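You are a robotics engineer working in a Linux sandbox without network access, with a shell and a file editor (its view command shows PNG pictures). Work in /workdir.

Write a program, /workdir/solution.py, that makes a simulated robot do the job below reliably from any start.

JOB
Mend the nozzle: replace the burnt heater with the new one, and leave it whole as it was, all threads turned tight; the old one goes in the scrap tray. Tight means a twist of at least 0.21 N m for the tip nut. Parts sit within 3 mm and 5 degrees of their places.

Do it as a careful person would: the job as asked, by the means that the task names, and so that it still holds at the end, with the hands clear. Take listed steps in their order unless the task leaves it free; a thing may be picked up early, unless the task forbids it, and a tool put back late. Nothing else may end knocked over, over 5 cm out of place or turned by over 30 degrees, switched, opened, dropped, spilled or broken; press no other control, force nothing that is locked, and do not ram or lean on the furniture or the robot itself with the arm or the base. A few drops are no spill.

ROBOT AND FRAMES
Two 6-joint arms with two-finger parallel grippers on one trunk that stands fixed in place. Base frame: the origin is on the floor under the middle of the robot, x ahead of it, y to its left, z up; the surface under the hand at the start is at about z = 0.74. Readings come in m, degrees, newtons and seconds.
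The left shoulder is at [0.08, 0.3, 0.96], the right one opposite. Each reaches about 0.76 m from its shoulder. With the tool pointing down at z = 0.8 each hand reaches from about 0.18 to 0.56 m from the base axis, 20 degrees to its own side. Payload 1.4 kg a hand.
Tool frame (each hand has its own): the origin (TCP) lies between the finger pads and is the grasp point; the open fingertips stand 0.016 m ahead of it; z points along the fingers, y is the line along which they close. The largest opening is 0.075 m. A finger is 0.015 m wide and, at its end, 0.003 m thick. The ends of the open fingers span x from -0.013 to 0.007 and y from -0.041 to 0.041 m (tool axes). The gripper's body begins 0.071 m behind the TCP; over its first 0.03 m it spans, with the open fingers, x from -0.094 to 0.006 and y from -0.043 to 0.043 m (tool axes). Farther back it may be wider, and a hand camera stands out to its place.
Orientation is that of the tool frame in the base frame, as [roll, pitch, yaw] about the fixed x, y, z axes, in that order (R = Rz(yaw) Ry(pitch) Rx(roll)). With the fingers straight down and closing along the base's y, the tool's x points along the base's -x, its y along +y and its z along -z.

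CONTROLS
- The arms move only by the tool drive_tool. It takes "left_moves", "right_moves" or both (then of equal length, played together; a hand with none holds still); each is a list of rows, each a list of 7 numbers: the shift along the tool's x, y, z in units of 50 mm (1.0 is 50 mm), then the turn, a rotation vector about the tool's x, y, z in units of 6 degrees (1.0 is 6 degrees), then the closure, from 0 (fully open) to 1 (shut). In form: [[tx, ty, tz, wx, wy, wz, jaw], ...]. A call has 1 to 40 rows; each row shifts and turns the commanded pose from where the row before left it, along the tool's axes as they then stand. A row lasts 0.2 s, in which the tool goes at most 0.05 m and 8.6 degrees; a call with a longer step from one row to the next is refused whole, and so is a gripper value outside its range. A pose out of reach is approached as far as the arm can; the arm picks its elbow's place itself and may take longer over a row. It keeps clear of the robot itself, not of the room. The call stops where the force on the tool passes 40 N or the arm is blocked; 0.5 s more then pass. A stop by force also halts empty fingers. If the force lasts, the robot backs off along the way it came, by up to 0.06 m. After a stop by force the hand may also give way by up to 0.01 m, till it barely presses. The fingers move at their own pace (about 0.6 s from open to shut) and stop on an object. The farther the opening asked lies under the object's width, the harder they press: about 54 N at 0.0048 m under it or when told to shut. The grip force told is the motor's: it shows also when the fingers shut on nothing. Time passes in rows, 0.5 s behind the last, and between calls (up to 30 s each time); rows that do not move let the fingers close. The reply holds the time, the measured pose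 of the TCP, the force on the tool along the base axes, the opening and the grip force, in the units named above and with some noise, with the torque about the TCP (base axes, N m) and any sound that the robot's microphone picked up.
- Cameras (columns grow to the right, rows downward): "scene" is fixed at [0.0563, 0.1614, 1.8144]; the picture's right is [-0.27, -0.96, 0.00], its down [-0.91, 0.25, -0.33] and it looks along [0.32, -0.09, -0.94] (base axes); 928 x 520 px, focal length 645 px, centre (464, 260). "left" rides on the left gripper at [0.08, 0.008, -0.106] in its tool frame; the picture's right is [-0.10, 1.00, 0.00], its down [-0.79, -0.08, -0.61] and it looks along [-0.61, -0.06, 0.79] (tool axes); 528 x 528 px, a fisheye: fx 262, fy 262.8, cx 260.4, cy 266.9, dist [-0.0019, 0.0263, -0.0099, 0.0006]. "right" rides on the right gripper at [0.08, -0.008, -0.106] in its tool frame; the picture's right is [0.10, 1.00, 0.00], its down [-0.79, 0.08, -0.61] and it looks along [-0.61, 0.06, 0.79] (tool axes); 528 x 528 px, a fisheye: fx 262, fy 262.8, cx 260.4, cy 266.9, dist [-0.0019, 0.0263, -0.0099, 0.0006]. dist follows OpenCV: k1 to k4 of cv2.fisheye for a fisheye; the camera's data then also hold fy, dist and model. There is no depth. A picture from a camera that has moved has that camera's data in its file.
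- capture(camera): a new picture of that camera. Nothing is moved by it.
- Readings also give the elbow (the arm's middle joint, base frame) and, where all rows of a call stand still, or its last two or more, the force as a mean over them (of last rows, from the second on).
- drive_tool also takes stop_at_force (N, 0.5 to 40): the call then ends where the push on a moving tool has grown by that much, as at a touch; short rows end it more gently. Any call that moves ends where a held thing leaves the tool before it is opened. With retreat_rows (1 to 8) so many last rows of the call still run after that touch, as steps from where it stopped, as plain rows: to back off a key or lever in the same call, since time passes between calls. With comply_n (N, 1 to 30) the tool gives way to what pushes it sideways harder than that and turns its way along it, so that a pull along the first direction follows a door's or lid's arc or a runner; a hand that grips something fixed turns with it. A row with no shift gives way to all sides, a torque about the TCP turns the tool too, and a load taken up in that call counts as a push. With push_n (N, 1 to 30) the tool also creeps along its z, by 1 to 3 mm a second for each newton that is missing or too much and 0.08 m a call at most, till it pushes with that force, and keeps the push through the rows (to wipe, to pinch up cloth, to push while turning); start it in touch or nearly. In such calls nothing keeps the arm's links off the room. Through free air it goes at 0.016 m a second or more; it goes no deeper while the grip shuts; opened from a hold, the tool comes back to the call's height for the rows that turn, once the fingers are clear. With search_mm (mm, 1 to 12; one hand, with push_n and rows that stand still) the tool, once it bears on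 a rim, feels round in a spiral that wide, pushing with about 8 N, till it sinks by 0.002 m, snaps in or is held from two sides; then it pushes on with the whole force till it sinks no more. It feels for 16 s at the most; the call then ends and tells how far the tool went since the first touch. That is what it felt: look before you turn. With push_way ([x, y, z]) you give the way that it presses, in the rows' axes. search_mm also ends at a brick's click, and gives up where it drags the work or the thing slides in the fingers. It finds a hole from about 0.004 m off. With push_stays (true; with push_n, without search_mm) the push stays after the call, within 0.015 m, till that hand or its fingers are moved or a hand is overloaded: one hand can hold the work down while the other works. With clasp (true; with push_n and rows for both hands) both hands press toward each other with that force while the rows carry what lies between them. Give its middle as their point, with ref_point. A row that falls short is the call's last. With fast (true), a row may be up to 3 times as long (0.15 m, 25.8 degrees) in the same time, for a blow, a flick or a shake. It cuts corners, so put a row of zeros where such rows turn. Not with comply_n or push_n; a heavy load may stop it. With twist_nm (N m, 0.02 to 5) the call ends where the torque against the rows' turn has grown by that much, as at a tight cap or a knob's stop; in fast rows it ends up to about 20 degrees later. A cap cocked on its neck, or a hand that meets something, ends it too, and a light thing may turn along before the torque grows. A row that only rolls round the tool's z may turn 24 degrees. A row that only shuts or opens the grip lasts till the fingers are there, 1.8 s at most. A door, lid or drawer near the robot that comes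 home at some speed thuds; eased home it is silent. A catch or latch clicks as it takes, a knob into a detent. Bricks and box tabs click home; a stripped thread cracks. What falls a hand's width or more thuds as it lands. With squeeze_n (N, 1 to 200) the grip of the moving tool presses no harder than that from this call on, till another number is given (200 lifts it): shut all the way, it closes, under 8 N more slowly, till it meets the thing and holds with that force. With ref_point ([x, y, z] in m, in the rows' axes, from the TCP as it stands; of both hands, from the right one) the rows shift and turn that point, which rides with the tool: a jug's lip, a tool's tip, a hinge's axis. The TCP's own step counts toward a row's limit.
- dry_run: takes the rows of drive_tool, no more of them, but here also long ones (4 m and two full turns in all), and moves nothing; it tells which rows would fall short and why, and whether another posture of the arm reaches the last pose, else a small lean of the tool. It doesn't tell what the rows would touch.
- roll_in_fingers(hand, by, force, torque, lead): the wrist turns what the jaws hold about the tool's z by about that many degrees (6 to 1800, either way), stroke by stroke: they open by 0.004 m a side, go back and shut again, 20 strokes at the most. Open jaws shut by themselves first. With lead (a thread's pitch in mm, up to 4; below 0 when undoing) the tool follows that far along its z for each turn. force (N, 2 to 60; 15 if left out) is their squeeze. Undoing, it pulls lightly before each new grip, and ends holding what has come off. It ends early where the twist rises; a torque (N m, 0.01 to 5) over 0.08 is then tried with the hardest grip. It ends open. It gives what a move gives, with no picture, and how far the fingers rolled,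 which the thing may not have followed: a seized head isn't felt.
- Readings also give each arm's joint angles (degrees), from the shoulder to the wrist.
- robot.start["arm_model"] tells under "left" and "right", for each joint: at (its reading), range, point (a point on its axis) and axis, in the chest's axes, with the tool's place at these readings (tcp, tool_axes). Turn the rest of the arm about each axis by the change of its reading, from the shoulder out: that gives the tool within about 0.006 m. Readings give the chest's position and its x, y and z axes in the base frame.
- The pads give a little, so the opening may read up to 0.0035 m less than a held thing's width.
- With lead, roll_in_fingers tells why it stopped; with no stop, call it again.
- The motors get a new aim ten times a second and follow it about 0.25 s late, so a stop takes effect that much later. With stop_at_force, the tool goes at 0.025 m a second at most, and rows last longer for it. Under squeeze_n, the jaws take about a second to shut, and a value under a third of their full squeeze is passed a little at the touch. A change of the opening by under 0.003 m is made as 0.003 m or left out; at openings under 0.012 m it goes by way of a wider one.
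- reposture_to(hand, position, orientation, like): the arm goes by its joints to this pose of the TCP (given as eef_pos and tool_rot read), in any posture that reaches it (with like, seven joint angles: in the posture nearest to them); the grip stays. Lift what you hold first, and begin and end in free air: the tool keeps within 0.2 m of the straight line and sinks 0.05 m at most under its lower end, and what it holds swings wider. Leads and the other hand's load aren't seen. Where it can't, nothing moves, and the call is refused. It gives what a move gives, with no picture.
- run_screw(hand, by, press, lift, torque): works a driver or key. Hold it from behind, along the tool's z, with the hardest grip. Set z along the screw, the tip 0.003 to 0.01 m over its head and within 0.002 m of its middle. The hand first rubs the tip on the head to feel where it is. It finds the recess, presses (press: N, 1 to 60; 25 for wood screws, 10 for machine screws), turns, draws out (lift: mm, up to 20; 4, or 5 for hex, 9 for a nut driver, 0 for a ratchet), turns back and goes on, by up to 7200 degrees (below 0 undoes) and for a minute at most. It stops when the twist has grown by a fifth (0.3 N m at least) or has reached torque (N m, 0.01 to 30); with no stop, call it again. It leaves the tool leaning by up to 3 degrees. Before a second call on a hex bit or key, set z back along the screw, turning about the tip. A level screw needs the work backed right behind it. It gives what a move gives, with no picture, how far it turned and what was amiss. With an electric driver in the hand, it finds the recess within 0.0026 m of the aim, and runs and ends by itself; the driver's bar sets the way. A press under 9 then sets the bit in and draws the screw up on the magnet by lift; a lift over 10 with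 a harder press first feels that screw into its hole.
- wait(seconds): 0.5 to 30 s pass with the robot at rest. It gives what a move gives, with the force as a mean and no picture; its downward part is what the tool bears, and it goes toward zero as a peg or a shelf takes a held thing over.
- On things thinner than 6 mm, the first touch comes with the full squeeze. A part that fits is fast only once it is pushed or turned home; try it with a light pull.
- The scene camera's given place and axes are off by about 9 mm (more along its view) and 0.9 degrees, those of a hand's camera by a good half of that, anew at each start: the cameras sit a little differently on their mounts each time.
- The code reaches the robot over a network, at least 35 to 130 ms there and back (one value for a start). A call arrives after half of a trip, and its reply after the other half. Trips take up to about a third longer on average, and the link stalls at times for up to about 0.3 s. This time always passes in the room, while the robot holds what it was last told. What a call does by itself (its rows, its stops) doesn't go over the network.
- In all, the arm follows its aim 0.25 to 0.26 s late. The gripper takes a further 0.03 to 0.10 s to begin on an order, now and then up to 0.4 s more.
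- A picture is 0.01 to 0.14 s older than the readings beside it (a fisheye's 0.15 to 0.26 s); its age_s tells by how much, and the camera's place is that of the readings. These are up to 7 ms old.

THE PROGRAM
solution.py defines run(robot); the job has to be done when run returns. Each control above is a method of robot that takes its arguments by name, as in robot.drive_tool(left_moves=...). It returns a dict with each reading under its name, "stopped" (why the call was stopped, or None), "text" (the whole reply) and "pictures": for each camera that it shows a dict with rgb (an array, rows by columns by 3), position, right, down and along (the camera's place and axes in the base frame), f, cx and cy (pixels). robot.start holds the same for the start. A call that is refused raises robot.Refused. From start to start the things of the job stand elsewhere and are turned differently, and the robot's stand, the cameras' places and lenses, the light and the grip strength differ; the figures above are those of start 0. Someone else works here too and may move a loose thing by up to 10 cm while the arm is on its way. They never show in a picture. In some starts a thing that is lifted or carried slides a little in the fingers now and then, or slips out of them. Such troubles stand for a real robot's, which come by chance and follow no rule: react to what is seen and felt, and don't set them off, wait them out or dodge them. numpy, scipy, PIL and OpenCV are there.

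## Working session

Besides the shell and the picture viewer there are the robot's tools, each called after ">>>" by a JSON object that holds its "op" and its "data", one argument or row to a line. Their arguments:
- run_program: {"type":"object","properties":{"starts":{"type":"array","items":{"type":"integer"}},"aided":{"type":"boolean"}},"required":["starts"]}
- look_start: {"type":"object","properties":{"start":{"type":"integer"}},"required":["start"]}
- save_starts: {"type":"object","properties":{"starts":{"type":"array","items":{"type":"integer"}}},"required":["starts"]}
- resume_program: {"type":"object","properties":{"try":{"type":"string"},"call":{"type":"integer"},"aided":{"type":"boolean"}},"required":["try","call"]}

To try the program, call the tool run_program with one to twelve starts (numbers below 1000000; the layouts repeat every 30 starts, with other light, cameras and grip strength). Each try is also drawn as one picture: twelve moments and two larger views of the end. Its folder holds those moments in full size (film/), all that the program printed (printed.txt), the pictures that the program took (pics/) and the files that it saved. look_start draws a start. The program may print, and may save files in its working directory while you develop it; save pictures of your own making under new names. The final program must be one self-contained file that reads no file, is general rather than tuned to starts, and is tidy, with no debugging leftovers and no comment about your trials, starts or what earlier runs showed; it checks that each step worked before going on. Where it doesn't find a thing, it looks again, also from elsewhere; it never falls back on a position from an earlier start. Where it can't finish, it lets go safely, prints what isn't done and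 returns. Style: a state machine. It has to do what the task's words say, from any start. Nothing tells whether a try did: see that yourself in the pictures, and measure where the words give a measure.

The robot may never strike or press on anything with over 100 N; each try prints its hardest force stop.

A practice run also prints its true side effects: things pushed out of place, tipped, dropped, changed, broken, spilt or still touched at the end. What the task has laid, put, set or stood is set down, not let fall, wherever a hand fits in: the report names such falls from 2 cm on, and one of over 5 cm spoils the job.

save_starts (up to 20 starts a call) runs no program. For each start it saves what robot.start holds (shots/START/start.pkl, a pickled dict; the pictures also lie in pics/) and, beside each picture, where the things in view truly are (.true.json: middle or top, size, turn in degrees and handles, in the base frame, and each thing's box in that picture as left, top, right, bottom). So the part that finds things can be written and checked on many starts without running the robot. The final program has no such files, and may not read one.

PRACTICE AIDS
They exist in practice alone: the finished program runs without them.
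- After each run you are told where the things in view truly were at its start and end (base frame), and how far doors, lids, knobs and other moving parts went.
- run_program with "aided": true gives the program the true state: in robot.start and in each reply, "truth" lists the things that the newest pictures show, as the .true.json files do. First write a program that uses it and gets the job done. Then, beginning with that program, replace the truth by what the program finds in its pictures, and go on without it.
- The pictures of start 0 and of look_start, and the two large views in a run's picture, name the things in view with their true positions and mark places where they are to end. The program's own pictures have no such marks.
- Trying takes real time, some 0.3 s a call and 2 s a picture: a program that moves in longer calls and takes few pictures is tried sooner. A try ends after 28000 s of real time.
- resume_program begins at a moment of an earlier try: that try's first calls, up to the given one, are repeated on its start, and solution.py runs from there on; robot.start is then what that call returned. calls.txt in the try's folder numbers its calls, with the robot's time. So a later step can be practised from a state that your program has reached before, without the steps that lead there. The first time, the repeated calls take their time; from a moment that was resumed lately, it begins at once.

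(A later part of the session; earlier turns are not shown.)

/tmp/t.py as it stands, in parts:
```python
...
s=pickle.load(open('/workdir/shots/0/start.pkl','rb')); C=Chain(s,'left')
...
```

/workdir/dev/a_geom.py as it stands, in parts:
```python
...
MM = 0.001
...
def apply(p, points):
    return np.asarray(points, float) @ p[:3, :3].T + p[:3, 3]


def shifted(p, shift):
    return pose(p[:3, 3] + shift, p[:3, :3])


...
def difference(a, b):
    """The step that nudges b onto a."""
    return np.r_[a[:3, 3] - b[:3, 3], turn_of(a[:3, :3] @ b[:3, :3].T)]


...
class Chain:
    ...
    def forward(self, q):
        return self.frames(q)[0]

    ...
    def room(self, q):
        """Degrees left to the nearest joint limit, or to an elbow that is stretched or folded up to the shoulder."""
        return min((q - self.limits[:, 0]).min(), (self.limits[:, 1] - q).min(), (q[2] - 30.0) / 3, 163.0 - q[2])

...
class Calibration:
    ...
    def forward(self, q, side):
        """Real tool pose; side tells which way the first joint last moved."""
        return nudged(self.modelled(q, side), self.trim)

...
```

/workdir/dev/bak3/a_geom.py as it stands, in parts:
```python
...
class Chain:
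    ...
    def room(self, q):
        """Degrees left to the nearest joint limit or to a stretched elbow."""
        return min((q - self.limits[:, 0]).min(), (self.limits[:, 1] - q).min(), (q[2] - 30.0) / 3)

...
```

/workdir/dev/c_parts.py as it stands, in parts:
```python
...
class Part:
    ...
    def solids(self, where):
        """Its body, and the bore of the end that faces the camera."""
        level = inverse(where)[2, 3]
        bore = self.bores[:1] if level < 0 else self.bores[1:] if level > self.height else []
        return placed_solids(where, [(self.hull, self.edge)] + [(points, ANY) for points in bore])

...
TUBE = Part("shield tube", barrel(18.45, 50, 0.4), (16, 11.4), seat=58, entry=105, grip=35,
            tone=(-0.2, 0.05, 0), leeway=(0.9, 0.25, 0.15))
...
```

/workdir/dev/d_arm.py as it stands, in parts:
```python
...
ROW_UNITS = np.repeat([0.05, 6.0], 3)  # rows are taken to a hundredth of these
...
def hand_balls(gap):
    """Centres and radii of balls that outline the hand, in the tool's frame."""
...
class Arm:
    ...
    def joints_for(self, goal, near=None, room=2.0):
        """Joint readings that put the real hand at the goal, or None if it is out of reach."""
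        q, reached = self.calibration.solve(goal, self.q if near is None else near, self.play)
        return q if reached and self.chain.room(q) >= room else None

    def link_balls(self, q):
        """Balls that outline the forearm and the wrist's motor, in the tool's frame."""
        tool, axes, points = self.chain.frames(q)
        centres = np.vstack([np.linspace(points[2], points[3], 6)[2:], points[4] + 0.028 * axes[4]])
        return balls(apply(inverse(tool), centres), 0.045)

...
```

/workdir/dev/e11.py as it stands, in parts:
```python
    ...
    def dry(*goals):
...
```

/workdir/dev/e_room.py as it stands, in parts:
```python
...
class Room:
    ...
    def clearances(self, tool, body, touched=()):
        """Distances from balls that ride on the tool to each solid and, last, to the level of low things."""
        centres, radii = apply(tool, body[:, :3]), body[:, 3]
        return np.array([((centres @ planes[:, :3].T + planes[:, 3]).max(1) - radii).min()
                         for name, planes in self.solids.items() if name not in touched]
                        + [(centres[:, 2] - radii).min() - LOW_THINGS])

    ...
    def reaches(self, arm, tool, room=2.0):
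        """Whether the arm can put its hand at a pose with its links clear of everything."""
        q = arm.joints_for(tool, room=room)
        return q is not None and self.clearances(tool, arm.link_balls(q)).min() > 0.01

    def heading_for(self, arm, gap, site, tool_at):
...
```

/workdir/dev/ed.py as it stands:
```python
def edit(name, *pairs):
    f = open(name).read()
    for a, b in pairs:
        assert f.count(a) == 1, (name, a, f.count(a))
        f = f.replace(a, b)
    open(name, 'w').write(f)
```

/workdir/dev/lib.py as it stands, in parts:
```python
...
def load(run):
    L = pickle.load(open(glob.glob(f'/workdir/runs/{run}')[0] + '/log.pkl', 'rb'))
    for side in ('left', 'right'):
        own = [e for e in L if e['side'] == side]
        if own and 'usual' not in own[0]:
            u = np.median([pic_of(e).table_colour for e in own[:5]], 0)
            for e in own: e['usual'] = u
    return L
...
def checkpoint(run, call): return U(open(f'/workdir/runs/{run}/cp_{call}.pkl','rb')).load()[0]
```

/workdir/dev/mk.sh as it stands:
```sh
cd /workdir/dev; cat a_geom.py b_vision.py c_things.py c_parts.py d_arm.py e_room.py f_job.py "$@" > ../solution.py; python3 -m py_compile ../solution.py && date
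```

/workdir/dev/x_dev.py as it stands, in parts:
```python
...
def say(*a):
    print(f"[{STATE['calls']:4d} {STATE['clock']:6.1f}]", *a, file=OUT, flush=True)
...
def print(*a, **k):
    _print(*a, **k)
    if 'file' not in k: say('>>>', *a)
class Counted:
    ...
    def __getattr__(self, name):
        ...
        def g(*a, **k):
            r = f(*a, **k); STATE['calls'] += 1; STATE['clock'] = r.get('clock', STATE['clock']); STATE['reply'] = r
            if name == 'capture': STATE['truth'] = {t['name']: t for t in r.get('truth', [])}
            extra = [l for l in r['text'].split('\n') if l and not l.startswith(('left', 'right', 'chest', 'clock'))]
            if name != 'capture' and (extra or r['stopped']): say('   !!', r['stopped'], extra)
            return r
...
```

```bash
cd /workdir/dev; cat > t38.py <<'E'
exec(open('/workdir/dev/lib.py').read())
D=pickle.load(open(f'/workdir/runs/049_start86/dry.pkl','rb')); D2=pickle.load(open(f'/workdir/runs/049_start58/dry.pkl','rb'))
print('differ', sum(("body" in a[-1])!=("body" in b[-1]) for a,b in zip(D,D2)))
job=checkpoint('047_start86',210); a=job.arm
D=[d for d in D if 'joint' not in d[-1]]
y=np.array(["body" in d[-1] for d in D])
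B=hand_balls(.052); C=np.array([apply(d[4],B[:,:3]) for d in D]); r=B[:,3]
q=np.array([d[3] for d in D])
def box(f,z0,z1):
    d=np.stack([C[...,0]-f, np.maximum(z0-C[...,2],C[...,2]-z1)],-1)
    return (np.linalg.norm(np.maximum(d,0),axis=-1)+np.minimum(d.max(-1),0)-r).min(1)
def cyl(z1):
    d=np.stack([np.linalg.norm(C[...,:2]-a.base[:2],axis=-1), C[...,2]-z1],-1)
    return (np.linalg.norm(np.maximum(d,0),axis=-1)-r).min(1)
res=[]
for f in np.arange(.10,.2,.005):
  for z1 in np.arange(.82,.93,.01):
    b=box(f,.792,z1)
    for m in np.arange(0,.05,.005):
      for cap in (155,158,161,164,170):
        p=(b<m)|(q[:,2]>cap); res.append(((p!=y).sum(),(y&~p).sum(),round(f,3),round(z1,3),round(m,3),cap))
for x in sorted(res)[:8]: print(x)
_,_,f,z1,m,cap=sorted(res)[0]; b=box(f,.792,z1); p=(b<m)|(q[:,2]>cap); c=cyl(1.0)
for i in np.where(p!=y)[0]: print(y[i], (b[i]*1000).round(), (c[i]*1000).round(), D[i][0].round(2), round(D[i][1]), D[i][2], q[i].round())
b=box(.137,.792,.864)
for lo in range(0,60,5): s=(b*1000>=lo)&(b*1000<lo+5); print(lo, s.sum(), y[s].sum(), q[s&y,2].round())
E
python3 t38.py; grep -n "STAND" c_things.py | head -4
```

```text
differ 0
(np.int64(44), np.int64(10), np.float64(0.17), np.float64(0.83), np.float64(0.005), 170)
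(np.int64(44), np.int64(10), np.float64(0.175), np.float64(0.82), np.float64(0.005), 170)
(np.int64(44), np.int64(16), np.float64(0.165), np.float64(0.83), np.float64(0.005), 170)
(np.int64(45), np.int64(15), np.float64(0.165), np.float64(0.83), np.float64(0.005), 164)
(np.int64(46), np.int64(8), np.float64(0.165), np.float64(0.82), np.float64(0.015), 170)
(np.int64(46), np.int64(10), np.float64(0.17), np.float64(0.82), np.float64(0.01), 170)
(np.int64(46), np.int64(10), np.float64(0.17), np.float64(0.83), np.float64(0.005), 164)
(np.int64(46), np.int64(10), np.float64(0.175), np.float64(0.82), np.float64(0.005), 164)
False -2.0 233.0 [0.27 0.49 0.76] 90 -20 [-63.  33. 125.  29.  71.  69.]
False -11.0 191.0 [0.2  0.5  0.77] -77 20 [-60.  13. 141.  22.  70. -80.]
False -20.0 182.0 [0.29 0.44 0.76] -48 20 [-35.  18. 141.   8.  75. -49.]
False -7.0 103.0 [0.27 0.4  0.76] 22 20 [-24.  10. 153.  -1.  98.  23.]
True 10.0 175.0 [0.22 0.14 0.82] -80 0 [ 56.   4. 137.  38.  90. -70.]
False 3.0 180.0 [0.23 0.45 0.77] -84 15 [-42.  11. 143.  24.  75. -84.]
False -15.0 184.0 [0.18 0.5  0.77] 89 25 [-51.  14. 141.  29. 115.  98.]
True 9.0 272.0 [0.24 0.03 0.76] -91 25 [ 50.  31. 119.  33.  65. -97.]
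False -4.0 295.0 [0.33 0.03 0.76] 63 35 [ 55.  34. 116.  17. 123.  68.]
True 6.0 48.0 [0.21 0.18 0.82] -14 20 [ 37. -18. 156.  22.  85. -15.]
False -16.0 174.0 [0.19 0.5  0.76] 67 25 [-49.  14. 147.  12. 114.  73.]
True 24.0 38.0 [0.21 0.25 0.82] 23 15 [ 20. -21. 158.  30.  96.  22.]
False -1.0 223.0 [0.34 0.07 0.76] 35 35 [ 47.  26. 134.  -8. 112.  36.]
False -14.0 93.0 [0.2  0.43 0.76] 27 0 [-47.  16. 144.  19.  90.  22.]
False -17.0 100.0 [0.24 0.26 0.77] -53 42 [-14.   0. 165.   5.  49. -76.]
False 1.0 111.0 [0.31 0.25 0.77] -28 35 [  2.   5. 160. -14.  70. -31.]
False -4.0 185.0 [0.27 0.19 0.76] 83 35 [ 42.  20. 141.  25. 125. 100.]
True 9.0 270.0 [0.21 0.02 0.82] 90 35 [ 72.  24. 113.  50. 124. 104.]
False -19.0 142.0 [0.32 0.46 0.76] -26 42 [-41.  19. 155. -30.  67. -28.]
False -7.0 193.0 [0.29 0.43 0.82] -68 42 [-47.   7. 139.  30.  48. -85.]
True 11.0 31.0 [0.2  0.25 0.82] 9 0 [ 18.  -7. 149.  38.  90.   7.]
True 7.0 235.0 [0.2  0.04 0.82] 74 35 [ 74.  14. 128.  35. 125.  85.]
False -11.0 176.0 [0.33 0.12 0.76] 28 35 [ 40.  20. 146. -15. 109.  30.]
False -4.0 195.0 [0.2  0.51 0.82] 78 0 [-66.   9. 132.  39.  90.  69.]
True 5.0 119.0 [0.2  0.42 0.82] -57 20 [-46. -15. 154.  32.  72. -61.]
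False -41.0 131.0 [0.24 0.37 0.77] -70 35 [-40.   5. 156.  18.  55. -89.]
True 11.0 291.0 [0.24 0.01 0.77] -91 15 [ 58.  30. 115.  36.  75. -91.]
False -11.0 149.0 [0.33 0.49 0.76] -21 42 [-42.  21. 152. -31.  72. -22.]
False 3.0 168.0 [0.23 0.45 0.77] -70 15 [-42.   9. 146.  20.  76. -70.]
False -1.0 140.0 [0.27 0.5  0.77] 9 25 [-43.  14. 144.  -2.  94.   9.]
False -6.0 85.0 [0.28 0.17 0.76] -23 42 [ 22.  13. 168. -37.  69. -26.]
False 5.0 121.0 [0.34 0.34 0.77] -29 42 [-19.  10. 159. -24.  64. -32.]
False 2.0 173.0 [0.34 0.47 0.82] -33 42 [-41.   5. 145.  -3.  63. -35.]
False -18.0 242.0 [0.26 0.52 0.77] -89 25 [-54.  23. 127.  32.  65. -96.]
False -42.0 228.0 [0.27 0.51 0.76] -70 35 [-57.  24. 134.  16.  55. -81.]
False -18.0 169.0 [0.28 0.52 0.77] -22 25 [-47.  17. 139.   1.  80. -23.]
False -42.0 119.0 [0.26 0.38 0.76] -50 35 [-38.   8. 161.  -4.  58. -61.]
False -18.0 106.0 [0.2  0.45 0.76] 29 0 [-53.  18. 142.  20.  90.  24.]
False 4.0 100.0 [0.18 0.34 0.76] 16 -35 [-27.  41. 126.  47.  85.   7.]
False 1.0 119.0 [0.2  0.49 0.82] 8 0 [-54.  12. 129.  39.  90.   7.]
True 9.0 237.0 [0.21 0.   0.82] -45 15 [ 63.  19. 117.  33.  79. -44.]
False -30.0 183.0 [0.26 0.43 0.77] -83 42 [ -52.   20.  139.   32.   49. -107.]
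False -50.0 195.0 [0.21 0.48 0.76] 75 -35 [-76.  42. 120.  42.  64.  43.]
False 2.0 131.0 [0.22 0.49 0.77] 12 0 [-51.  22. 130.  28.  90.  10.]
0 12 7 [161. 150. 165. 133. 139. 120. 151.]
5 24 15 [160. 156. 159. 134. 138. 153. 154. 147. 145. 112. 164. 162. 141. 128. 137.]
10 12 6 [137. 147. 154. 132. 115. 121.]
15 20 9 [134. 158. 152. 151. 141. 140. 164. 158. 140.]
20 12 3 [151. 162. 156.]
25 18 3 [119. 137. 117.]
30 9 1 [164.]
35 9 1 [121.]
40 12 1 [149.]
45 9 0 []
50 12 0 []
55 13 0 []
17:STAND = block(200, 600, 52, 124) + [-0.2, 0, TABLE_Z]
18:STAND_FRONTS = np.arange(0.12, 0.2, 0.001)
19:STAND_EDGES = (TABLE_Z + 0.057, TABLE_Z + 0.12)
107:    lines = np.stack(np.meshgrid(STAND_FRONTS, np.arange(-0.35, 0.36, 0.01), STAND_EDGES, indexing="ij"), -1)
```

```bash
cd /workdir/dev; cat > /tmp/v.py <<'E'
import pickle,re
from collections import Counter
D=pickle.load(open(f'/workdir/runs/049_start86/dry.pkl','rb'))
for k,v in Counter(re.sub(r'(?<!row )(?<!row 1, )-?\d+\.?\d*','#',d[-1]) for d in D).most_common(): print(v,k)
E
python3 /tmp/v.py
```

```text
282 every row is in reach
75 left hand would fall short: row 2 (row 2: the arm would meet the robot's body; short by # m and # degrees; no clear posture reaches the last pose from here; it does with the tool turned by [#, #, #] degrees about the base axes)
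41 left hand would fall short: row 2 (row 2: the arm would meet the robot's body; short by # m and # degrees; no clear posture reaches the last pose from here)
26 left hand would fall short: row 1 (row 1: joint # at its end (# is at the shoulder); short by # m and # degrees; another posture of the arm reaches the last pose)
20 left hand would fall short: row 1, 2 (row 1: joint # at its end (# is at the shoulder); short by # m and # degrees; another posture of the arm reaches the last pose)
3 left hand would fall short: row 1, 2 (row 1: joint # at its end (# is at the shoulder); short by # m and # degrees; no clear posture reaches the last pose from here)
2 left hand would fall short: row 1, 2 (row 1: joint # at its end (# is at the shoulder); short by # m and # degrees; no clear posture reaches the last pose from here; it does with the tool turned by [#, #, #] degrees about the base axes)
1 left hand would fall short: row 2 (row 2: the arm would meet the robot's body; short by # m and # degrees; another posture of the arm reaches the last pose)
```

```bash
cd /workdir/dev; cat > /tmp/p.py <<'E'
import sys; sys.path.insert(0,'/workdir/dev')
from ed import edit
edit('a_geom.py', ('''        """Degrees left to the nearest joint limit, or to an elbow that is stretched or folded up to the shoulder."""
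        return min((q - self.limits[:, 0]).min(), (self.limits[:, 1] - q).min(), (q[2] - 30.0) / 3, 163.0 - q[2])''',
'''        """Degrees left to the nearest joint limit or to a stretched elbow."""
        return min((q - self.limits[:, 0]).min(), (self.limits[:, 1] - q).min(), (q[2] - 30.0) / 3)'''))
edit('d_arm.py', ('''    def link_balls(self, q):''', '''    def meets_body(self, q):
        """Whether the robot would stop short of some joint readings, or a little beyond, to keep clear of itself."""
        goal = shifted(self.chain.forward(q), np.array([-5, 0, -4]) * MM)
        row = (difference(goal, self.command).reshape(2, 3) @ self.command[:3, :3]).ravel() / ROW_UNITS
        text = self.robot.dry_run(**{self.side + "_moves": [[*row.tolist(), self.jaw]]})["text"]
        return "body" in text and "no clear posture" in text

    def link_balls(self, q):'''))
edit('e_room.py', ('''        """Whether the arm can put its hand at a pose with its links clear of everything."""
        q = arm.joints_for(tool, room=room)
        return q is not None and self.clearances(tool, arm.link_balls(q)).min() > 0.01
''', '''        """Whether the arm can put its hand at a pose with its links clear; near the stand the robot is asked."""
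        q = arm.joints_for(tool, room=room)
        if q is None or self.clearances(tool, arm.link_balls(q)).min() < 0.01:
            return False
        to_stand = self.clearances(tool, hand_balls(arm.gap), self.solids.keys() - {"stand"})[0]
        return to_stand > 0.055 or not arm.meets_body(q)
'''))
E
python3 /tmp/p.py; grep -n "def shifted" -A3 a_geom.py; grep -n "== " ../runs/046_start56/dev.txt | sed -n 18,34p | cut -c1-110; cat > x_t.py <<'E'


RESUME = ('046_start56', 372)
STOP_AT = lambda job, name: name == 'pick_up' and job.part is TUBE
E
python3 - <<'E'
import sys; sys.path.insert(0,'/workdir/dev')
from ed import edit
edit('/workdir/dev/x_dev.py', ("""            extra = [l""", """            if name == 'dry_run': say('   dry', r['text'][:110]); return r
            extra = [l"""))
E
sh mk.sh x_dev.py x_t.py
```

```text
60:def shifted(p, shift):
61-    return pose(p[:3, 3] + shift, p[:3, :3])
62-
63-
291:[ 286  427.7] == draw_off part=burnt heater arm=left stack=1 cpu=10
294:[ 289  432.8] == scrap part=burnt heater arm=left stack=0 cpu=10
308:[ 302  450.9] == pick_up part=new heater arm=left stack=0 cpu=11
323:[ 317  471.2] == put_on part=new heater arm=left stack=0 cpu=12
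326:[ 318  473.5] == recover part=new heater arm=left stack=0 cpu=12
330:[ 321  476.5] == seek part=new heater arm=left stack=0 cpu=12
335:[ 325  480.0] == pick_up part=new heater arm=left stack=0 cpu=14
349:[ 339  499.7] == park part=new heater arm=left stack=0 cpu=16
363:[ 353  519.9] == pick_up part=new heater arm=left stack=0 cpu=16
377:[ 365  537.8] == recover part=new heater arm=left stack=0 cpu=17
381:[ 368  540.6] == seek part=new heater arm=left stack=0 cpu=17
386:[ 372  544.9] == pick_up part=new heater arm=left stack=0 cpu=19
410:[ 394  573.8] == recover part=new heater arm=left stack=0 cpu=21
414:[ 397  576.9] == seek part=new heater arm=left stack=0 cpu=21
419:[ 401  582.3] == pick_up part=new heater arm=left stack=0 cpu=23
443:[ 423  611.3] == recover part=new heater arm=left stack=0 cpu=24
447:[ 426  614.7] == seek part=new heater arm=left stack=0 cpu=24
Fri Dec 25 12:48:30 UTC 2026
```

>>> {"op": "resume_program", "data": {
  "try": "046_start56",
  "call": 372,
  "aided": true
}}

```text
start 56: the program ran to its end; ended at 702 s after 175 calls; force stops 0; side effects: none; picture: runs/050_start56/film.png
truly, at the start (base frame, m): new heater middle [0.334, 0.174, 0.768], turned -122.0 degrees; shield tube middle [0.48, 0.2, 0.823], turned -90.0 degrees; insulating ring middle [0.48, 0.2, 0.853], turned -90.0 degrees; tip nut middle [0.48, 0.2, 0.865], turned -90.0 degrees; tip cap middle [0.48, 0.2, 0.881], turned -90.0 degrees; burnt heater middle [0.48, 0.2, 0.817], turned -90.0 degrees; scrap top [0.481, -0.011, 0.744], turned 97.0 degrees; core middle [0.249, 0.18, 0.764], turned -78.0 degrees; scrap tray middle [0.481, -0.011, 0.754], turned 97.0 degrees; leaflet middle [0.749, 0.073, 0.873], turned -98.0 degrees
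truly, at the end (base frame, m): new heater middle [0.48, 0.2, 0.818], turned 143.0 degrees; shield tube middle [0.538, 0.333, 0.765], turned -65.0 degrees; insulating ring middle [0.475, 0.377, 0.745], turned -63.0 degrees; tip nut middle [0.348, 0.304, 0.746], turned -25.0 degrees; tip cap middle [0.41, 0.34, 0.748], turned -69.0 degrees; burnt heater middle [0.48, -0.008, 0.771], turned -103.0 degrees; scrap top [0.481, -0.011, 0.744], turned 97.0 degrees; scrap tray middle [0.481, -0.011, 0.754], turned 97.0 degrees; core middle [0.249, 0.18, 0.764], turned -78.0 degrees; leaflet middle [0.749, 0.073, 0.873], turned -98.0 degrees
end pick_up clock 702.3 calls 547
```

```bash
cd /workdir/runs/050_start56; grep -c " dry " dev.txt; grep " dry " dev.txt | cut -c15-120 | sed 's/[0-9.]\+ m/#/' | sort | uniq -c | sort -rn | head -8; grep -v " dry " dev.txt | cut -c1-170 | head -60
```

```text
60
     36    dry left hand would fall short: row 1 (row 1: the arm would meet the robot's body; short by # and
     24    dry every row is in reach
[ 372    0.0] == pick_up part=new heater arm=left stack=0 cpu=1
[ 433  552.6]       l n=0 grip=[-125.9   24.5  210.4] hd=-16.5 lag=[ 0.2 -0.5 -0.7  0.8  0.2  0.4] F=[-0.  0. -0.] Mz=-0.01 gap=54.2 
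[ 434  556.1]       l n=13 grip=[-156.5   34.1   76.4] hd=-16.5 lag=[ 0.3  0.   0.8 -0.8  0.3  0.2] F=[0. 0. 1.] Mz=0.01 gap=54.2 
[ 436  557.2]   look#0 sighted=False trim=[ 0.9 -0.3  1.3  0.1  0.3 -0.1]
[ 436  557.2]   spot new heater r=0.025 -> True [356.5 212.8 754.5] axis=[-0.96  0.28 -0.  ] err=[-0.2 -0.  -0.6] truetilt=90 scores=[(0.5, 0), (0.48, 0), (0.1, 1), (0.09
[ 437  559.0]       l n=3 grip=[-158.4   34.3   45.5] hd=-16.4 lag=[ 0.1  0.4  0.7 -0.9  0.3  0.4] F=[ 1. -0.  0.] Mz=0.01 gap=54.2 
[ 439  560.1]   look#1 sighted=False trim=[ 0.9 -0.3  1.3  0.1  0.3 -0.1]
[ 439  560.1]   spot new heater r=0.025 -> True [356.1 212.6 755.5] axis=[-0.96  0.28  0.  ] err=[-0.6 -0.3  0.5] truetilt=90 scores=[(0.47, 0), (0.11, 0), (0.08, 0), (0.
[ 440  562.0]       l n=3 grip=[-158.1   33.2   13.8] hd=-16.4 lag=[ 0.   0.1  0.6 -0.4  0.3  0.5] F=[1. 0. 1.] Mz=-0.04 gap=54.2 
[ 441  563.0]       l n=1 grip=[-158.8   33.1   14.3] hd=-16.2 lag=[ 0.1 -1.   0.8 -0.5  0.3  0.4] F=[ 2. -0.  0.] Mz=0.02 gap=54.2 
[ 442  564.0]       l n=1 grip=[-159.2   34.6   15.2] hd=-15.9 lag=[-0.2 -0.8  0.7 -1.   0.2 -0.5] F=[ 1. -1. -0.] Mz=-0.04 gap=54.2 
[ 443  565.0]       l n=1 grip=[-157.2   32.6   15.2] hd=-16.3 lag=[-0.2  0.5 -0.5 -0.5 -0.3 -0.4] F=[-1.  0.  0.] Mz=0.03 gap=54.2 
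[ 444  565.7]       l n=1 grip=[-157.2   32.7   15.3] hd=-16.3 lag=[ 0.   0.   0.  -0.1 -0.  -0.1] F=[ 1. -1.  0.] Mz=0.0 gap=54.2 
[ 445  567.8]       l n=0 grip=[-157.2   32.6   15.3] hd=-16.2 lag=[-0.1  0.   0.  -0.1 -0.1 -0.1] F=[-1.  1.  0.] Mz=0.02 gap=29.0 {'squeeze_n': 40}
[ 446  569.4]       l n=4 foot=[-123.6   23.4   77.7] hd=-16.4 lag=[ 0.2 -0.7 -0.6 -0.5  0.1  0.2] F=[-1.  0. -2.] Mz=-0.02 gap=29.0 
[ 448  570.5]   look#2 sighted=False trim=[ 0.9 -0.3  1.3  0.1  0.3 -0.1] held share=0.80 foot_in_tool=[-36.7   0.2  23.8] axis=[ 0.903 -0.001 -0.429] lean=88.8 foot=[-12
[ 448  570.5] == park part=new heater arm=left stack=0 cpu=3
[ 449  576.7]       l n=25 foot=[-135.7   48.1   68. ] hd=74.2 lag=[-0.2  0.5 -0.8  1.3 -1.4  0.3] F=[-1. -1. -2.] Mz=-0.04 gap=29.0 
[ 451  577.8]   look#3 sighted=True trim=[ 0.5 -0.   0.3 -0.   0.  -0. ] held share=0.89 foot_in_tool=[-36.8   0.2  24.2] axis=[ 0.903 -0.002 -0.43 ] lean=30.4 foot=[-135
[ 452  580.3]       l n=7 foot=[-136.    48.1   14.3] hd=74.4 lag=[-0.1  0.5  0.3 -0.1 -1.1  0.1] F=[-0.  0. -0.] Mz=0.04 gap=29.0 
[ 453  581.5]       l n=2 foot=[-137.    48.1    9.2] hd=74.4 lag=[-0.1  0.5 -0.3 -0.4 -1.2 -0.1] F=[-1. -1. -0.] Mz=0.03 gap=29.0 
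[ 454  582.5]       l n=1 foot=[-136.5   48.1    5.4] hd=74.4 lag=[-0.1  0.2 -0.2 -0.6 -1.2 -0.2] F=[-1. -1.  0.] Mz=-0.01 gap=29.0 
[ 455  583.5]       l n=1 foot=[-136.7   46.3    4.8] hd=74.6 lag=[-0.2  0.7  0.1 -0.3 -0.5 -0.1] F=[-2. -0.  2.] Mz=0.05 gap=29.0 
[ 456  584.7]       l n=2 foot=[-134.9   45.3    4.4] hd=74.7 lag=[-0.2  0.8 -0.1 -1.1  0.3 -0. ] F=[-1.  0.  3.] Mz=-0.02 gap=29.0 
[ 457  585.9]       l n=2 foot=[-135.6   45.2    4.5] hd=74.6 lag=[ 0.1  1.3  0.6 -1.8  0.9 -0. ] F=[-1.  2.  4.] Mz=0.03 gap=29.0 
[ 458  587.3]       l n=3 foot=[-135.8   44.2    3.5] hd=74.7 lag=[-0.1  1.6  0.5 -2.2  1.3  0.1] F=[-1. -0.  5.] Mz=-0.01 gap=29.0 
[ 459  588.1]       l n=1 foot=[-136.1   43.7    5.1] hd=74.8 lag=[-0.1  0.2  0.  -0.4  0.2 -0.1] F=[ 0. -0. -1.] Mz=0.03 gap=29.0 
[ 460  589.1]       l n=0 grip=[-140.8   24.7   40.6] hd=74.8 lag=[ 0.1  0.2  0.1 -0.4  0.2 -0. ] F=[ 0. -1.  1.] Mz=0.03 gap=53.9 
[ 461  590.7]       l n=4 grip=[-141.1   25.   104.5] hd=74.8 lag=[ 0.1 -1.  -0.3  0.4 -0.  -0. ] F=[ 0.  0. -1.] Mz=0.01 gap=53.9 
[ 463  591.9]   look#4 sighted=True trim=[ 1.  -0.2 -0.1 -0.1  0.2  0.2]
[ 463  591.9]   spot new heater r=0.075 -> True [321.3 184.1 752.7] axis=[0.32 0.95 0.  ] err=[-0.4 -0.3 -2.3] truetilt=90 scores=[(0.45, 0), (0.45, 0), (0.11, 0), (0.11,
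[ 463  591.9] == pick_up part=new heater arm=left stack=0 cpu=4
[ 464  594.0]       l n=0 grip=[-140.4   24.9  104.1] hd=75.0 lag=[ 0.1 -1.  -0.3  0.4  0.  -0. ] F=[ 0.  0. -0.] Mz=-0.02 gap=53.9 
[ 465  600.3]       l n=27 grip=[-150.4    8.7   77.5] hd=71.9 lag=[ 0.   0.7  0.4 -0.9  0.4 -0.1] F=[-0. -0.  1.] Mz=-0.01 gap=53.9 
[ 467  601.4]   look#5 sighted=True trim=[0.8 2.1 0.5 0.4 0.2 0. ]
[ 467  601.4]   spot new heater r=0.025 -> True [321.2 184.4 753.7] axis=[0.33 0.94 0.  ] err=[-0.3 -0.1 -1.2] truetilt=90 scores=[(0.49, 0), (0.21, 0), (0.09, 0), (0.05,
[ 468  603.2]       l n=3 grip=[-150.4    7.9   46.2] hd=70.6 lag=[ 0.2  0.9  0.2 -0.7  0.2 -0.1] F=[1. 0. 2.] Mz=0.0 gap=53.9 
[ 470  604.3]   look#6 sighted=True trim=[1.8 2.5 0.1 0.5 0.2 0.2]
[ 470  604.3]   spot new heater r=0.025 -> True [321.7 183.7 754.2] axis=[0.31 0.95 0.  ] err=[-0.3 -0.7 -0.7] truetilt=90 scores=[(0.46, 0), (0.43, 0), (0.13, 0), (0.07,
[ 471  606.1]       l n=3 grip=[-150.8    7.6   14. ] hd=72.1 lag=[-0.   0.6  0.3 -0.9 -0.4 -0.1] F=[0. 1. 0.] Mz=-0.01 gap=53.9 
[ 472  607.1]       l n=1 grip=[-146.8    4.5   14.6] hd=71.8 lag=[-0.1 -0.6 -0.4 -0.4 -0.2 -0.3] F=[0. 0. 0.] Mz=-0.01 gap=53.9 
[ 473  608.1]       l n=1 grip=[-148.5    5.    13.5] hd=71.9 lag=[-0.3  0.6 -0.3  0.8 -0.3 -0.1] F=[-0.  1.  1.] Mz=0.0 gap=53.9 
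[ 474  609.1]       l n=1 grip=[-148.1    5.7   14.7] hd=71.8 lag=[-0.3 -0.6 -0.5  0.9  0.5 -0. ] F=[ 1. -0. -0.] Mz=0.01 gap=53.9 
[ 475  610.0]       l n=1 grip=[-148.     5.6   14.3] hd=72.0 lag=[-0.3 -0.2  0.1 -0.   0.  -0.2] F=[ 1.  0. -1.] Mz=0.0 gap=53.9 
[ 476  612.0]       l n=0 grip=[-148.     5.6   14.3] hd=71.9 lag=[-0.2 -0.1  0.   0.   0.  -0.1] F=[1. 0. 0.] Mz=-0.04 gap=28.7 {'squeeze_n': 40}
[ 477  613.6]       l n=4 foot=[-136.3   45.6   75.5] hd=71.9 lag=[-0.  -1.3 -0.7  1.   0.1  0.1] F=[ 0. -0. -2.] Mz=-0.01 gap=28.7 
[ 479  614.8]   look#7 sighted=True trim=[ 0.5  1.1 -0.3  0.2  0.1  0.1] held share=0.92 foot_in_tool=[-33.8  -0.   31. ] axis=[ 0.817  0.001 -0.577] lean=89.5 foot=[-137
[ 479  614.8] == park part=new heater arm=left stack=0 cpu=5
[ 481  627.2]       l n=53 foot=[-106.3   19.8   64.5] hd=-83.7 lag=[-0.2  0.3 -0.6  1.5  0.4 -0.3] F=[-2.  1. -1.] Mz=-0.02 gap=28.7 
[ 484  629.1]   look#8 sighted=True trim=[ 0.1  0.2 -0.7 -0.  -0.1  0.1] held share=0.93 foot_in_tool=[-34.   -0.2  31.4] axis=[ 0.818  0.005 -0.576] lean=21.0 foot=[-106
[ 485  631.5]       l n=7 foot=[-108.9   22.1   11.3] hd=-83.6 lag=[-0.2  0.6 -0.   0.2  1.3 -0.1] F=[-0.  1.  0.] Mz=-0.01 gap=28.7 
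[ 486  632.7]       l n=2 foot=[-106.5   21.6    5.2] hd=-83.6 lag=[-0.2  0.7 -0.8  0.4  1.3 -0.1] F=[-1. -0. -1.] Mz=0.03 gap=28.7 
[ 487  633.7]       l n=1 foot=[-105.7   22.7    4.6] hd=-83.6 lag=[-0.2  0.5  0.   0.1  0.8 -0.1] F=[ 1.  0. -0.] Mz=-0.01 gap=28.7 
[ 488  634.7]       l n=1 foot=[-105.7   23.3    4.1] hd=-83.6 lag=[-0.1  0.7  0.9 -1.2  0.7 -0.5] F=[-0. -1.  2.] Mz=-0.01 gap=28.7 
[ 489  635.9]       l n=2 foot=[-105.6   23.6    3.5] hd=-83.7 lag=[ 0.   1.   0.9 -1.5  0.5 -0.4] F=[ 0. -1.  4.] Mz=0.02 gap=28.7 
[ 490  637.3]       l n=3 foot=[-105.4   24.5    3.4] hd=-83.8 lag=[-0.2  1.5  0.7 -1.8 -0.  -0.3] F=[-0. -2.  4.] Mz=-0.01 gap=28.7 
[ 491  638.1]       l n=1 foot=[-105.1   24.3    4.4] hd=-83.8 lag=[-0.   0.1  0.1 -0.2 -0.  -0. ] F=[0. 0. 1.] Mz=0.04 gap=28.7 
[ 492  639.1]       l n=0 grip=[-106.4   37.9   43.8] hd=-83.9 lag=[ 0.   0.1  0.1 -0.1 -0.   0. ] F=[-0.  0. -0.] Mz=-0.01 gap=53.9 
[ 493  640.7]       l n=4 grip=[-106.7   38.3  107.6] hd=-83.9 lag=[ 0.1 -1.  -0.4  0.4 -0.   0.1] F=[-0. -1. -1.] Mz=0.0 gap=53.9 
[ 495  641.8]   look#9 sighted=True trim=[-0.4  0.9 -2.  -0.1 -0.1  0.1]
```

```bash
cd /workdir/dev; sh mk.sh x_dev.py
```

```text
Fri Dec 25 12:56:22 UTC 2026
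```

>>> {"op": "run_program", "data": {
  "starts": [70,71,72,73,74,75,76,77,78,79,80,81],
  "aided": true
}}

```text
start 70: the program ran to its end; ended at 1087 s after 834 calls; force stops 0; side effects: none; picture: runs/051_start70/film.png
truly, at the start (base frame, m): new heater middle [0.533, -0.028, 0.768], turned 2.0 degrees; shield tube middle [0.48, 0.1, 0.823], turned -90.0 degrees; insulating ring middle [0.48, 0.1, 0.853], turned -90.0 degrees; tip nut middle [0.48, 0.1, 0.865], turned -90.0 degrees; tip cap middle [0.48, 0.1, 0.881], turned -90.0 degrees; burnt heater middle [0.48, 0.1, 0.817], turned -90.0 degrees; scrap top [0.5, -0.18, 0.744], turned -90.0 degrees; scrap tray middle [0.5, -0.18, 0.754], turned -90.0 degrees; core middle [0.249, 0.08, 0.764], turned -78.0 degrees; leaflet middle [0.727, 0.07, 0.873], turned -108.0 degrees
truly, at the end (base frame, m): new heater middle [0.48, 0.1, 0.817], turned 19.0 degrees; shield tube middle [0.48, 0.1, 0.823], turned -92.0 degrees; insulating ring middle [0.48, 0.1, 0.853], turned -93.0 degrees; tip nut middle [0.48, 0.1, 0.865], turned -77.0 degrees; tip cap middle [0.48, 0.1, 0.881], turned -112.0 degrees; burnt heater middle [0.5, -0.186, 0.771], turned -142.0 degrees; scrap top [0.5, -0.18, 0.744], turned -90.0 degrees; scrap tray middle [0.5, -0.18, 0.754], turned -90.0 degrees; core middle [0.249, 0.08, 0.764], turned -78.0 degrees
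Trouble: the tip cap has left the fingers.
The nozzle is mended.
end wind_up clock 1086.5 calls 834

start 71: the program ran to its end; ended at 1032 s after 821 calls; force stops 0; side effects: none; picture: runs/051_start71/film.png
truly, at the start (base frame, m): new heater middle [0.375, 0.037, 0.768], turned -148.0 degrees; shield tube middle [0.48, 0.1, 0.823], turned -90.0 degrees; insulating ring middle [0.48, 0.1, 0.853], turned -90.0 degrees; tip nut middle [0.48, 0.1, 0.865], turned -90.0 degrees; tip cap middle [0.48, 0.1, 0.881], turned -90.0 degrees; burnt heater middle [0.48, 0.1, 0.817], turned -90.0 degrees; scrap top [0.411, -0.078, 0.744], turned 177.0 degrees; scrap tray middle [0.411, -0.078, 0.754], turned 177.0 degrees; core middle [0.249, 0.08, 0.764], turned -78.0 degrees; leaflet middle [0.696, 0.012, 0.873], turned -88.0 degrees
truly, at the end (base frame, m): new heater middle [0.48, 0.1, 0.817], turned -134.0 degrees; shield tube middle [0.48, 0.1, 0.823], turned -98.0 degrees; insulating ring middle [0.48, 0.1, 0.853], turned -155.0 degrees; tip nut middle [0.48, 0.1, 0.865], turned -82.0 degrees; tip cap middle [0.48, 0.1, 0.881], turned -90.0 degrees; burnt heater middle [0.412, -0.079, 0.771], turned -122.0 degrees; scrap top [0.411, -0.078, 0.744], turned 177.0 degrees; core middle [0.249, 0.08, 0.764], turned -78.0 degrees; scrap tray middle [0.411, -0.078, 0.754], turned 177.0 degrees
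The nozzle is mended.
end wind_up clock 1032.4 calls 821

start 72: the program ran to its end; ended at 1043 s after 771 calls; force stops 0; side effects: none; picture: runs/051_start72/film.png
truly, at the start (base frame, m): new heater middle [0.529, -0.037, 0.768], turned 79.0 degrees; shield tube middle [0.48, 0.15, 0.823], turned -90.0 degrees; insulating ring middle [0.48, 0.15, 0.853], turned -90.0 degrees; tip nut middle [0.48, 0.15, 0.865], turned -90.0 degrees; tip cap middle [0.48, 0.15, 0.881], turned -90.0 degrees; burnt heater middle [0.48, 0.15, 0.817], turned -90.0 degrees; scrap top [0.405, -0.031, 0.744], turned -85.0 degrees; core middle [0.249, 0.13, 0.764], turned -78.0 degrees; scrap tray middle [0.405, -0.031, 0.754], turned -85.0 degrees; leaflet middle [0.752, 0.092, 0.873], turned -83.0 degrees
truly, at the end (base frame, m): new heater middle [0.48, 0.15, 0.817], turned 94.0 degrees; shield tube middle [0.48, 0.15, 0.823], turned -92.0 degrees; insulating ring middle [0.48, 0.15, 0.853], turned -93.0 degrees; tip nut middle [0.48, 0.15, 0.865], turned -74.0 degrees; tip cap middle [0.48, 0.15, 0.881], turned -91.0 degrees; burnt heater middle [0.407, -0.03, 0.771], turned -95.0 degrees; scrap top [0.405, -0.031, 0.744], turned -85.0 degrees; core middle [0.249, 0.13, 0.764], turned -78.0 degrees
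The nozzle is mended.
end wind_up clock 1042.8 calls 771

start 73: the program ran to its end; ended at 1047 s after 791 calls; force stops 0; side effects: none; picture: runs/051_start73/film.png
truly, at the start (base frame, m): new heater middle [0.4, -0.076, 0.768], turned 45.0 degrees; shield tube middle [0.48, 0.1, 0.823], turned -90.0 degrees; insulating ring middle [0.48, 0.1, 0.853], turned -90.0 degrees; tip nut middle [0.48, 0.1, 0.865], turned -90.0 degrees; tip cap middle [0.48, 0.1, 0.881], turned -90.0 degrees; burnt heater middle [0.48, 0.1, 0.817], turned -90.0 degrees; scrap top [0.538, -0.054, 0.744], turned 166.0 degrees; core middle [0.249, 0.08, 0.764], turned -78.0 degrees; scrap tray middle [0.538, -0.054, 0.754], turned 166.0 degrees; leaflet middle [0.75, 0.056, 0.873], turned -86.0 degrees
truly, at the end (base frame, m): shield tube middle [0.48, 0.1, 0.823], turned -92.0 degrees; insulating ring middle [0.48, 0.1, 0.853], turned -92.0 degrees; tip nut middle [0.48, 0.1, 0.865], turned -78.0 degrees; tip cap middle [0.48, 0.1, 0.881], turned -90.0 degrees; burnt heater middle [0.528, -0.043, 0.771], turned -102.0 degrees; scrap top [0.538, -0.054, 0.744], turned 166.0 degrees; core middle [0.249, 0.08, 0.764], turned -78.0 degrees
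The nozzle is mended.
end wind_up clock 1046.5 calls 791

start 74: the program ran to its end; ended at 1098 s after 820 calls; force stops 0; side effects: none; picture: runs/051_start74/film.png
truly, at the start (base frame, m): new heater middle [0.381, 0.079, 0.768], turned 6.0 degrees; shield tube middle [0.48, 0.05, 0.823], turned -90.0 degrees; insulating ring middle [0.48, 0.05, 0.853], turned -90.0 degrees; tip nut middle [0.48, 0.05, 0.865], turned -90.0 degrees; tip cap middle [0.48, 0.05, 0.881], turned -90.0 degrees; burnt heater middle [0.48, 0.05, 0.817], turned -90.0 degrees; scrap top [0.5, -0.23, 0.744], turned -90.0 degrees; scrap tray middle [0.5, -0.23, 0.754], turned -90.0 degrees; core middle [0.249, 0.03, 0.764], turned -78.0 degrees
truly, at the end (base frame, m): new heater middle [0.48, 0.05, 0.817], turned 0.0 degrees; shield tube middle [0.48, 0.05, 0.823], turned -91.0 degrees; insulating ring middle [0.48, 0.05, 0.853], turned -93.0 degrees; tip nut middle [0.48, 0.05, 0.865], turned -83.0 degrees; tip cap middle [0.48, 0.05, 0.881], turned -90.0 degrees; burnt heater middle [0.5, -0.234, 0.771], turned -141.0 degrees; scrap top [0.5, -0.23, 0.744], turned -90.0 degrees; scrap tray middle [0.5, -0.23, 0.754], turned -90.0 degrees; core middle [0.249, 0.03, 0.764], turned -78.0 degrees
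The nozzle is mended.
end wind_up clock 1097.6 calls 820

start 75: the program ran to its end; ended at 1365 s after 1102 calls; force stops 0; side effects: none; picture: runs/051_start75/film.png
truly, at the start (base frame, m): new heater middle [0.377, -0.042, 0.768], turned 63.0 degrees; shield tube middle [0.48, 0.1, 0.823], turned -90.0 degrees; insulating ring middle [0.48, 0.1, 0.853], turned -90.0 degrees; tip nut middle [0.48, 0.1, 0.865], turned -90.0 degrees; tip cap middle [0.48, 0.1, 0.881], turned -90.0 degrees; burnt heater middle [0.48, 0.1, 0.817], turned -90.0 degrees; scrap top [0.541, -0.103, 0.744], turned 11.0 degrees; scrap tray middle [0.541, -0.103, 0.754], turned 11.0 degrees; core middle [0.249, 0.08, 0.764], turned -78.0 degrees
truly, at the end (base frame, m): shield tube middle [0.479, 0.1, 0.823], turned -15.0 degrees; insulating ring middle [0.48, 0.1, 0.853], turned -92.0 degrees; tip nut middle [0.48, 0.1, 0.865], turned -79.0 degrees; tip cap middle [0.48, 0.1, 0.881], turned -90.0 degrees; burnt heater middle [0.523, -0.105, 0.771], turned 105.0 degrees; scrap top [0.541, -0.103, 0.744], turned 11.0 degrees
Trouble: the burnt heater has left the fingers.
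Trouble: the shield tube has left the fingers.
The nozzle is mended.
end wind_up clock 1364.7 calls 1102

start 76: the program ran to its end; ended at 1047 s after 816 calls; force stops 0; side effects: none; picture: runs/051_start76/film.png
truly, at the start (base frame, m): new heater middle [0.514, -0.023, 0.768], turned 121.0 degrees; shield tube middle [0.48, 0.1, 0.823], turned -90.0 degrees; insulating ring middle [0.48, 0.1, 0.853], turned -90.0 degrees; tip nut middle [0.48, 0.1, 0.865], turned -90.0 degrees; tip cap middle [0.48, 0.1, 0.881], turned -90.0 degrees; burnt heater middle [0.48, 0.1, 0.817], turned -90.0 degrees; scrap top [0.504, -0.142, 0.744], turned -2.0 degrees; scrap tray middle [0.504, -0.142, 0.754], turned -2.0 degrees; core middle [0.249, 0.08, 0.764], turned -78.0 degrees
truly, at the end (base frame, m): shield tube middle [0.479, 0.1, 0.823], turned -102.0 degrees; insulating ring middle [0.48, 0.1, 0.853], turned -93.0 degrees; tip nut middle [0.48, 0.1, 0.865], turned -78.0 degrees; tip cap middle [0.48, 0.1, 0.881], turned -75.0 degrees; burnt heater middle [0.486, -0.134, 0.771], turned -112.0 degrees; scrap top [0.504, -0.142, 0.744], turned -2.0 degrees; scrap tray middle [0.504, -0.142, 0.754], turned -2.0 degrees; core middle [0.249, 0.08, 0.764], turned -78.0 degrees
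Trouble: the shield tube has left the fingers.
The nozzle is mended.
end wind_up clock 1046.5 calls 816

start 77: the program ran to its end; ended at 1096 s after 857 calls; force stops 0; side effects: none; picture: runs/051_start77/film.png
truly, at the start (base frame, m): new heater middle [0.545, 0.012, 0.768], turned -159.0 degrees; shield tube middle [0.48, 0.1, 0.823], turned -90.0 degrees; insulating ring middle [0.48, 0.1, 0.853], turned -90.0 degrees; tip nut middle [0.48, 0.1, 0.865], turned -90.0 degrees; tip cap middle [0.48, 0.1, 0.881], turned -90.0 degrees; burnt heater middle [0.48, 0.1, 0.817], turned -90.0 degrees; scrap top [0.395, -0.087, 0.744], turned 85.0 degrees; scrap tray middle [0.395, -0.087, 0.754], turned 85.0 degrees; core middle [0.249, 0.08, 0.764], turned -78.0 degrees; leaflet middle [0.757, 0.121, 0.873], turned -74.0 degrees
truly, at the end (base frame, m): new heater middle [0.48, 0.1, 0.817], turned -165.0 degrees; shield tube middle [0.479, 0.1, 0.823], turned -82.0 degrees; insulating ring middle [0.48, 0.1, 0.853], turned -65.0 degrees; tip nut middle [0.48, 0.1, 0.865], turned -77.0 degrees; tip cap middle [0.48, 0.1, 0.881], turned -91.0 degrees; burnt heater middle [0.397, -0.087, 0.771], turned -104.0 degrees; scrap top [0.395, -0.087, 0.744], turned 85.0 degrees; core middle [0.249, 0.08, 0.764], turned -78.0 degrees; scrap tray middle [0.395, -0.087, 0.754], turned 85.0 degrees
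Trouble: the insulating ring has left the fingers.
Trouble: the tip nut has left the fingers.
The nozzle is mended.
end wind_up clock 1096.4 calls 857

start 78: the program ran to its end; ended at 1203 s after 927 calls; force stops 0; side effects: none; picture: runs/051_start78/film.png
truly, at the start (base frame, m): new heater middle [0.382, 0.139, 0.768], turned -144.0 degrees; shield tube middle [0.48, 0.1, 0.823], turned -90.0 degrees; insulating ring middle [0.48, 0.1, 0.853], turned -90.0 degrees; tip nut middle [0.48, 0.1, 0.865], turned -90.0 degrees; tip cap middle [0.48, 0.1, 0.881], turned -90.0 degrees; burnt heater middle [0.48, 0.1, 0.817], turned -90.0 degrees; scrap top [0.5, -0.18, 0.744], turned -90.0 degrees; scrap tray middle [0.5, -0.18, 0.754], turned -90.0 degrees; core middle [0.249, 0.08, 0.764], turned -78.0 degrees; leaflet middle [0.694, 0.062, 0.873], turned -86.0 degrees
truly, at the end (base frame, m): new heater middle [0.48, 0.1, 0.817], turned -143.0 degrees; shield tube middle [0.48, 0.1, 0.823], turned -92.0 degrees; insulating ring middle [0.48, 0.1, 0.853], turned -93.0 degrees; tip nut middle [0.48, 0.1, 0.865], turned -19.0 degrees; tip cap middle [0.48, 0.1, 0.881], turned -90.0 degrees; burnt heater middle [0.503, -0.186, 0.771], turned -143.0 degrees; scrap top [0.5, -0.18, 0.744], turned -90.0 degrees; scrap tray middle [0.5, -0.18, 0.754], turned -90.0 degrees; core middle [0.249, 0.08, 0.764], turned -78.0 degrees
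Trouble: the tip nut has left the fingers.
The nozzle is mended.
end wind_up clock 1203.1 calls 927

start 79: the program ran to its end; ended at 1034 s after 831 calls; force stops 0; side effects: none; picture: runs/051_start79/film.png
truly, at the start (base frame, m): new heater middle [0.546, 0.021, 0.768], turned -6.0 degrees; shield tube middle [0.48, 0.1, 0.823], turned -90.0 degrees; insulating ring middle [0.48, 0.1, 0.853], turned -90.0 degrees; tip nut middle [0.48, 0.1, 0.865], turned -90.0 degrees; tip cap middle [0.48, 0.1, 0.881], turned -90.0 degrees; burnt heater middle [0.48, 0.1, 0.817], turned -90.0 degrees; scrap top [0.463, -0.149, 0.744], turned 112.0 degrees; scrap tray middle [0.463, -0.149, 0.754], turned 112.0 degrees; core middle [0.249, 0.08, 0.764], turned -78.0 degrees; leaflet middle [0.729, 0.08, 0.873], turned -87.0 degrees
truly, at the end (base frame, m): new heater middle [0.48, 0.1, 0.817], turned -22.0 degrees; shield tube middle [0.48, 0.1, 0.823], turned -91.0 degrees; insulating ring middle [0.48, 0.1, 0.853], turned -92.0 degrees; tip nut middle [0.48, 0.1, 0.865], turned -87.0 degrees; tip cap middle [0.48, 0.1, 0.881], turned -91.0 degrees; burnt heater middle [0.447, -0.134, 0.771], turned -113.0 degrees; scrap top [0.463, -0.149, 0.744], turned 112.0 degrees; scrap tray middle [0.463, -0.149, 0.754], turned 112.0 degrees; core middle [0.249, 0.08, 0.764], turned -78.0 degrees
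Trouble: the tip nut has left the fingers.
The nozzle is mended.
end wind_up clock 1033.8 calls 831

start 80: the program ran to its end; ended at 1058 s after 852 calls; force stops 0; side effects: none; picture: runs/051_start80/film.png
truly, at the start (base frame, m): new heater middle [0.576, 0.125, 0.768], turned 112.0 degrees; shield tube middle [0.48, 0.05, 0.823], turned -90.0 degrees; insulating ring middle [0.48, 0.05, 0.853], turned -90.0 degrees; tip nut middle [0.48, 0.05, 0.865], turned -90.0 degrees; tip cap middle [0.48, 0.05, 0.881], turned -90.0 degrees; burnt heater middle [0.48, 0.05, 0.817], turned -90.0 degrees; scrap top [0.458, -0.128, 0.744], turned -6.0 degrees; scrap tray middle [0.458, -0.128, 0.754], turned -6.0 degrees; core middle [0.249, 0.03, 0.764], turned -78.0 degrees; leaflet middle [0.777, 0.132, 0.873], turned -102.0 degrees
truly, at the end (base frame, m): new heater middle [0.48, 0.05, 0.817], turned 101.0 degrees; shield tube middle [0.48, 0.05, 0.823], turned -92.0 degrees; insulating ring middle [0.48, 0.05, 0.853], turned -93.0 degrees; tip nut middle [0.48, 0.05, 0.865], turned 158.0 degrees; tip cap middle [0.48, 0.05, 0.881], turned -90.0 degrees; burnt heater middle [0.441, -0.122, 0.771], turned -110.0 degrees; scrap top [0.458, -0.128, 0.744], turned -6.0 degrees; scrap tray middle [0.458, -0.128, 0.754], turned -6.0 degrees; core middle [0.247, 0.027, 0.764], turned -77.0 degrees
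Trouble: the tip nut has left the fingers.
The nozzle is mended.
end wind_up clock 1057.8 calls 852

start 81: the program ran to its end; ended at 1075 s after 819 calls; force stops 0; side effects: none; picture: runs/051_start81/film.png
truly, at the start (base frame, m): new heater middle [0.535, -0.039, 0.768], turned -121.0 degrees; shield tube middle [0.48, 0.05, 0.823], turned -90.0 degrees; insulating ring middle [0.48, 0.05, 0.853], turned -90.0 degrees; tip nut middle [0.48, 0.05, 0.865], turned -90.0 degrees; tip cap middle [0.48, 0.05, 0.881], turned -90.0 degrees; burnt heater middle [0.48, 0.05, 0.817], turned -90.0 degrees; scrap top [0.5, -0.23, 0.744], turned -90.0 degrees; scrap tray middle [0.5, -0.23, 0.754], turned -90.0 degrees; core middle [0.249, 0.03, 0.764], turned -78.0 degrees
truly, at the end (base frame, m): new heater middle [0.48, 0.05, 0.817], turned -126.0 degrees; shield tube middle [0.479, 0.05, 0.823], turned -92.0 degrees; insulating ring middle [0.48, 0.05, 0.853], turned -92.0 degrees; tip nut middle [0.48, 0.05, 0.865], turned -83.0 degrees; tip cap middle [0.48, 0.05, 0.881], turned -90.0 degrees; burnt heater middle [0.501, -0.235, 0.771], turned -143.0 degrees; scrap top [0.5, -0.23, 0.744], turned -90.0 degrees; scrap tray middle [0.5, -0.23, 0.754], turned -90.0 degrees; core middle [0.249, 0.03, 0.764], turned -78.0 degrees
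The nozzle is mended.
end wind_up clock 1074.5 calls 819
```

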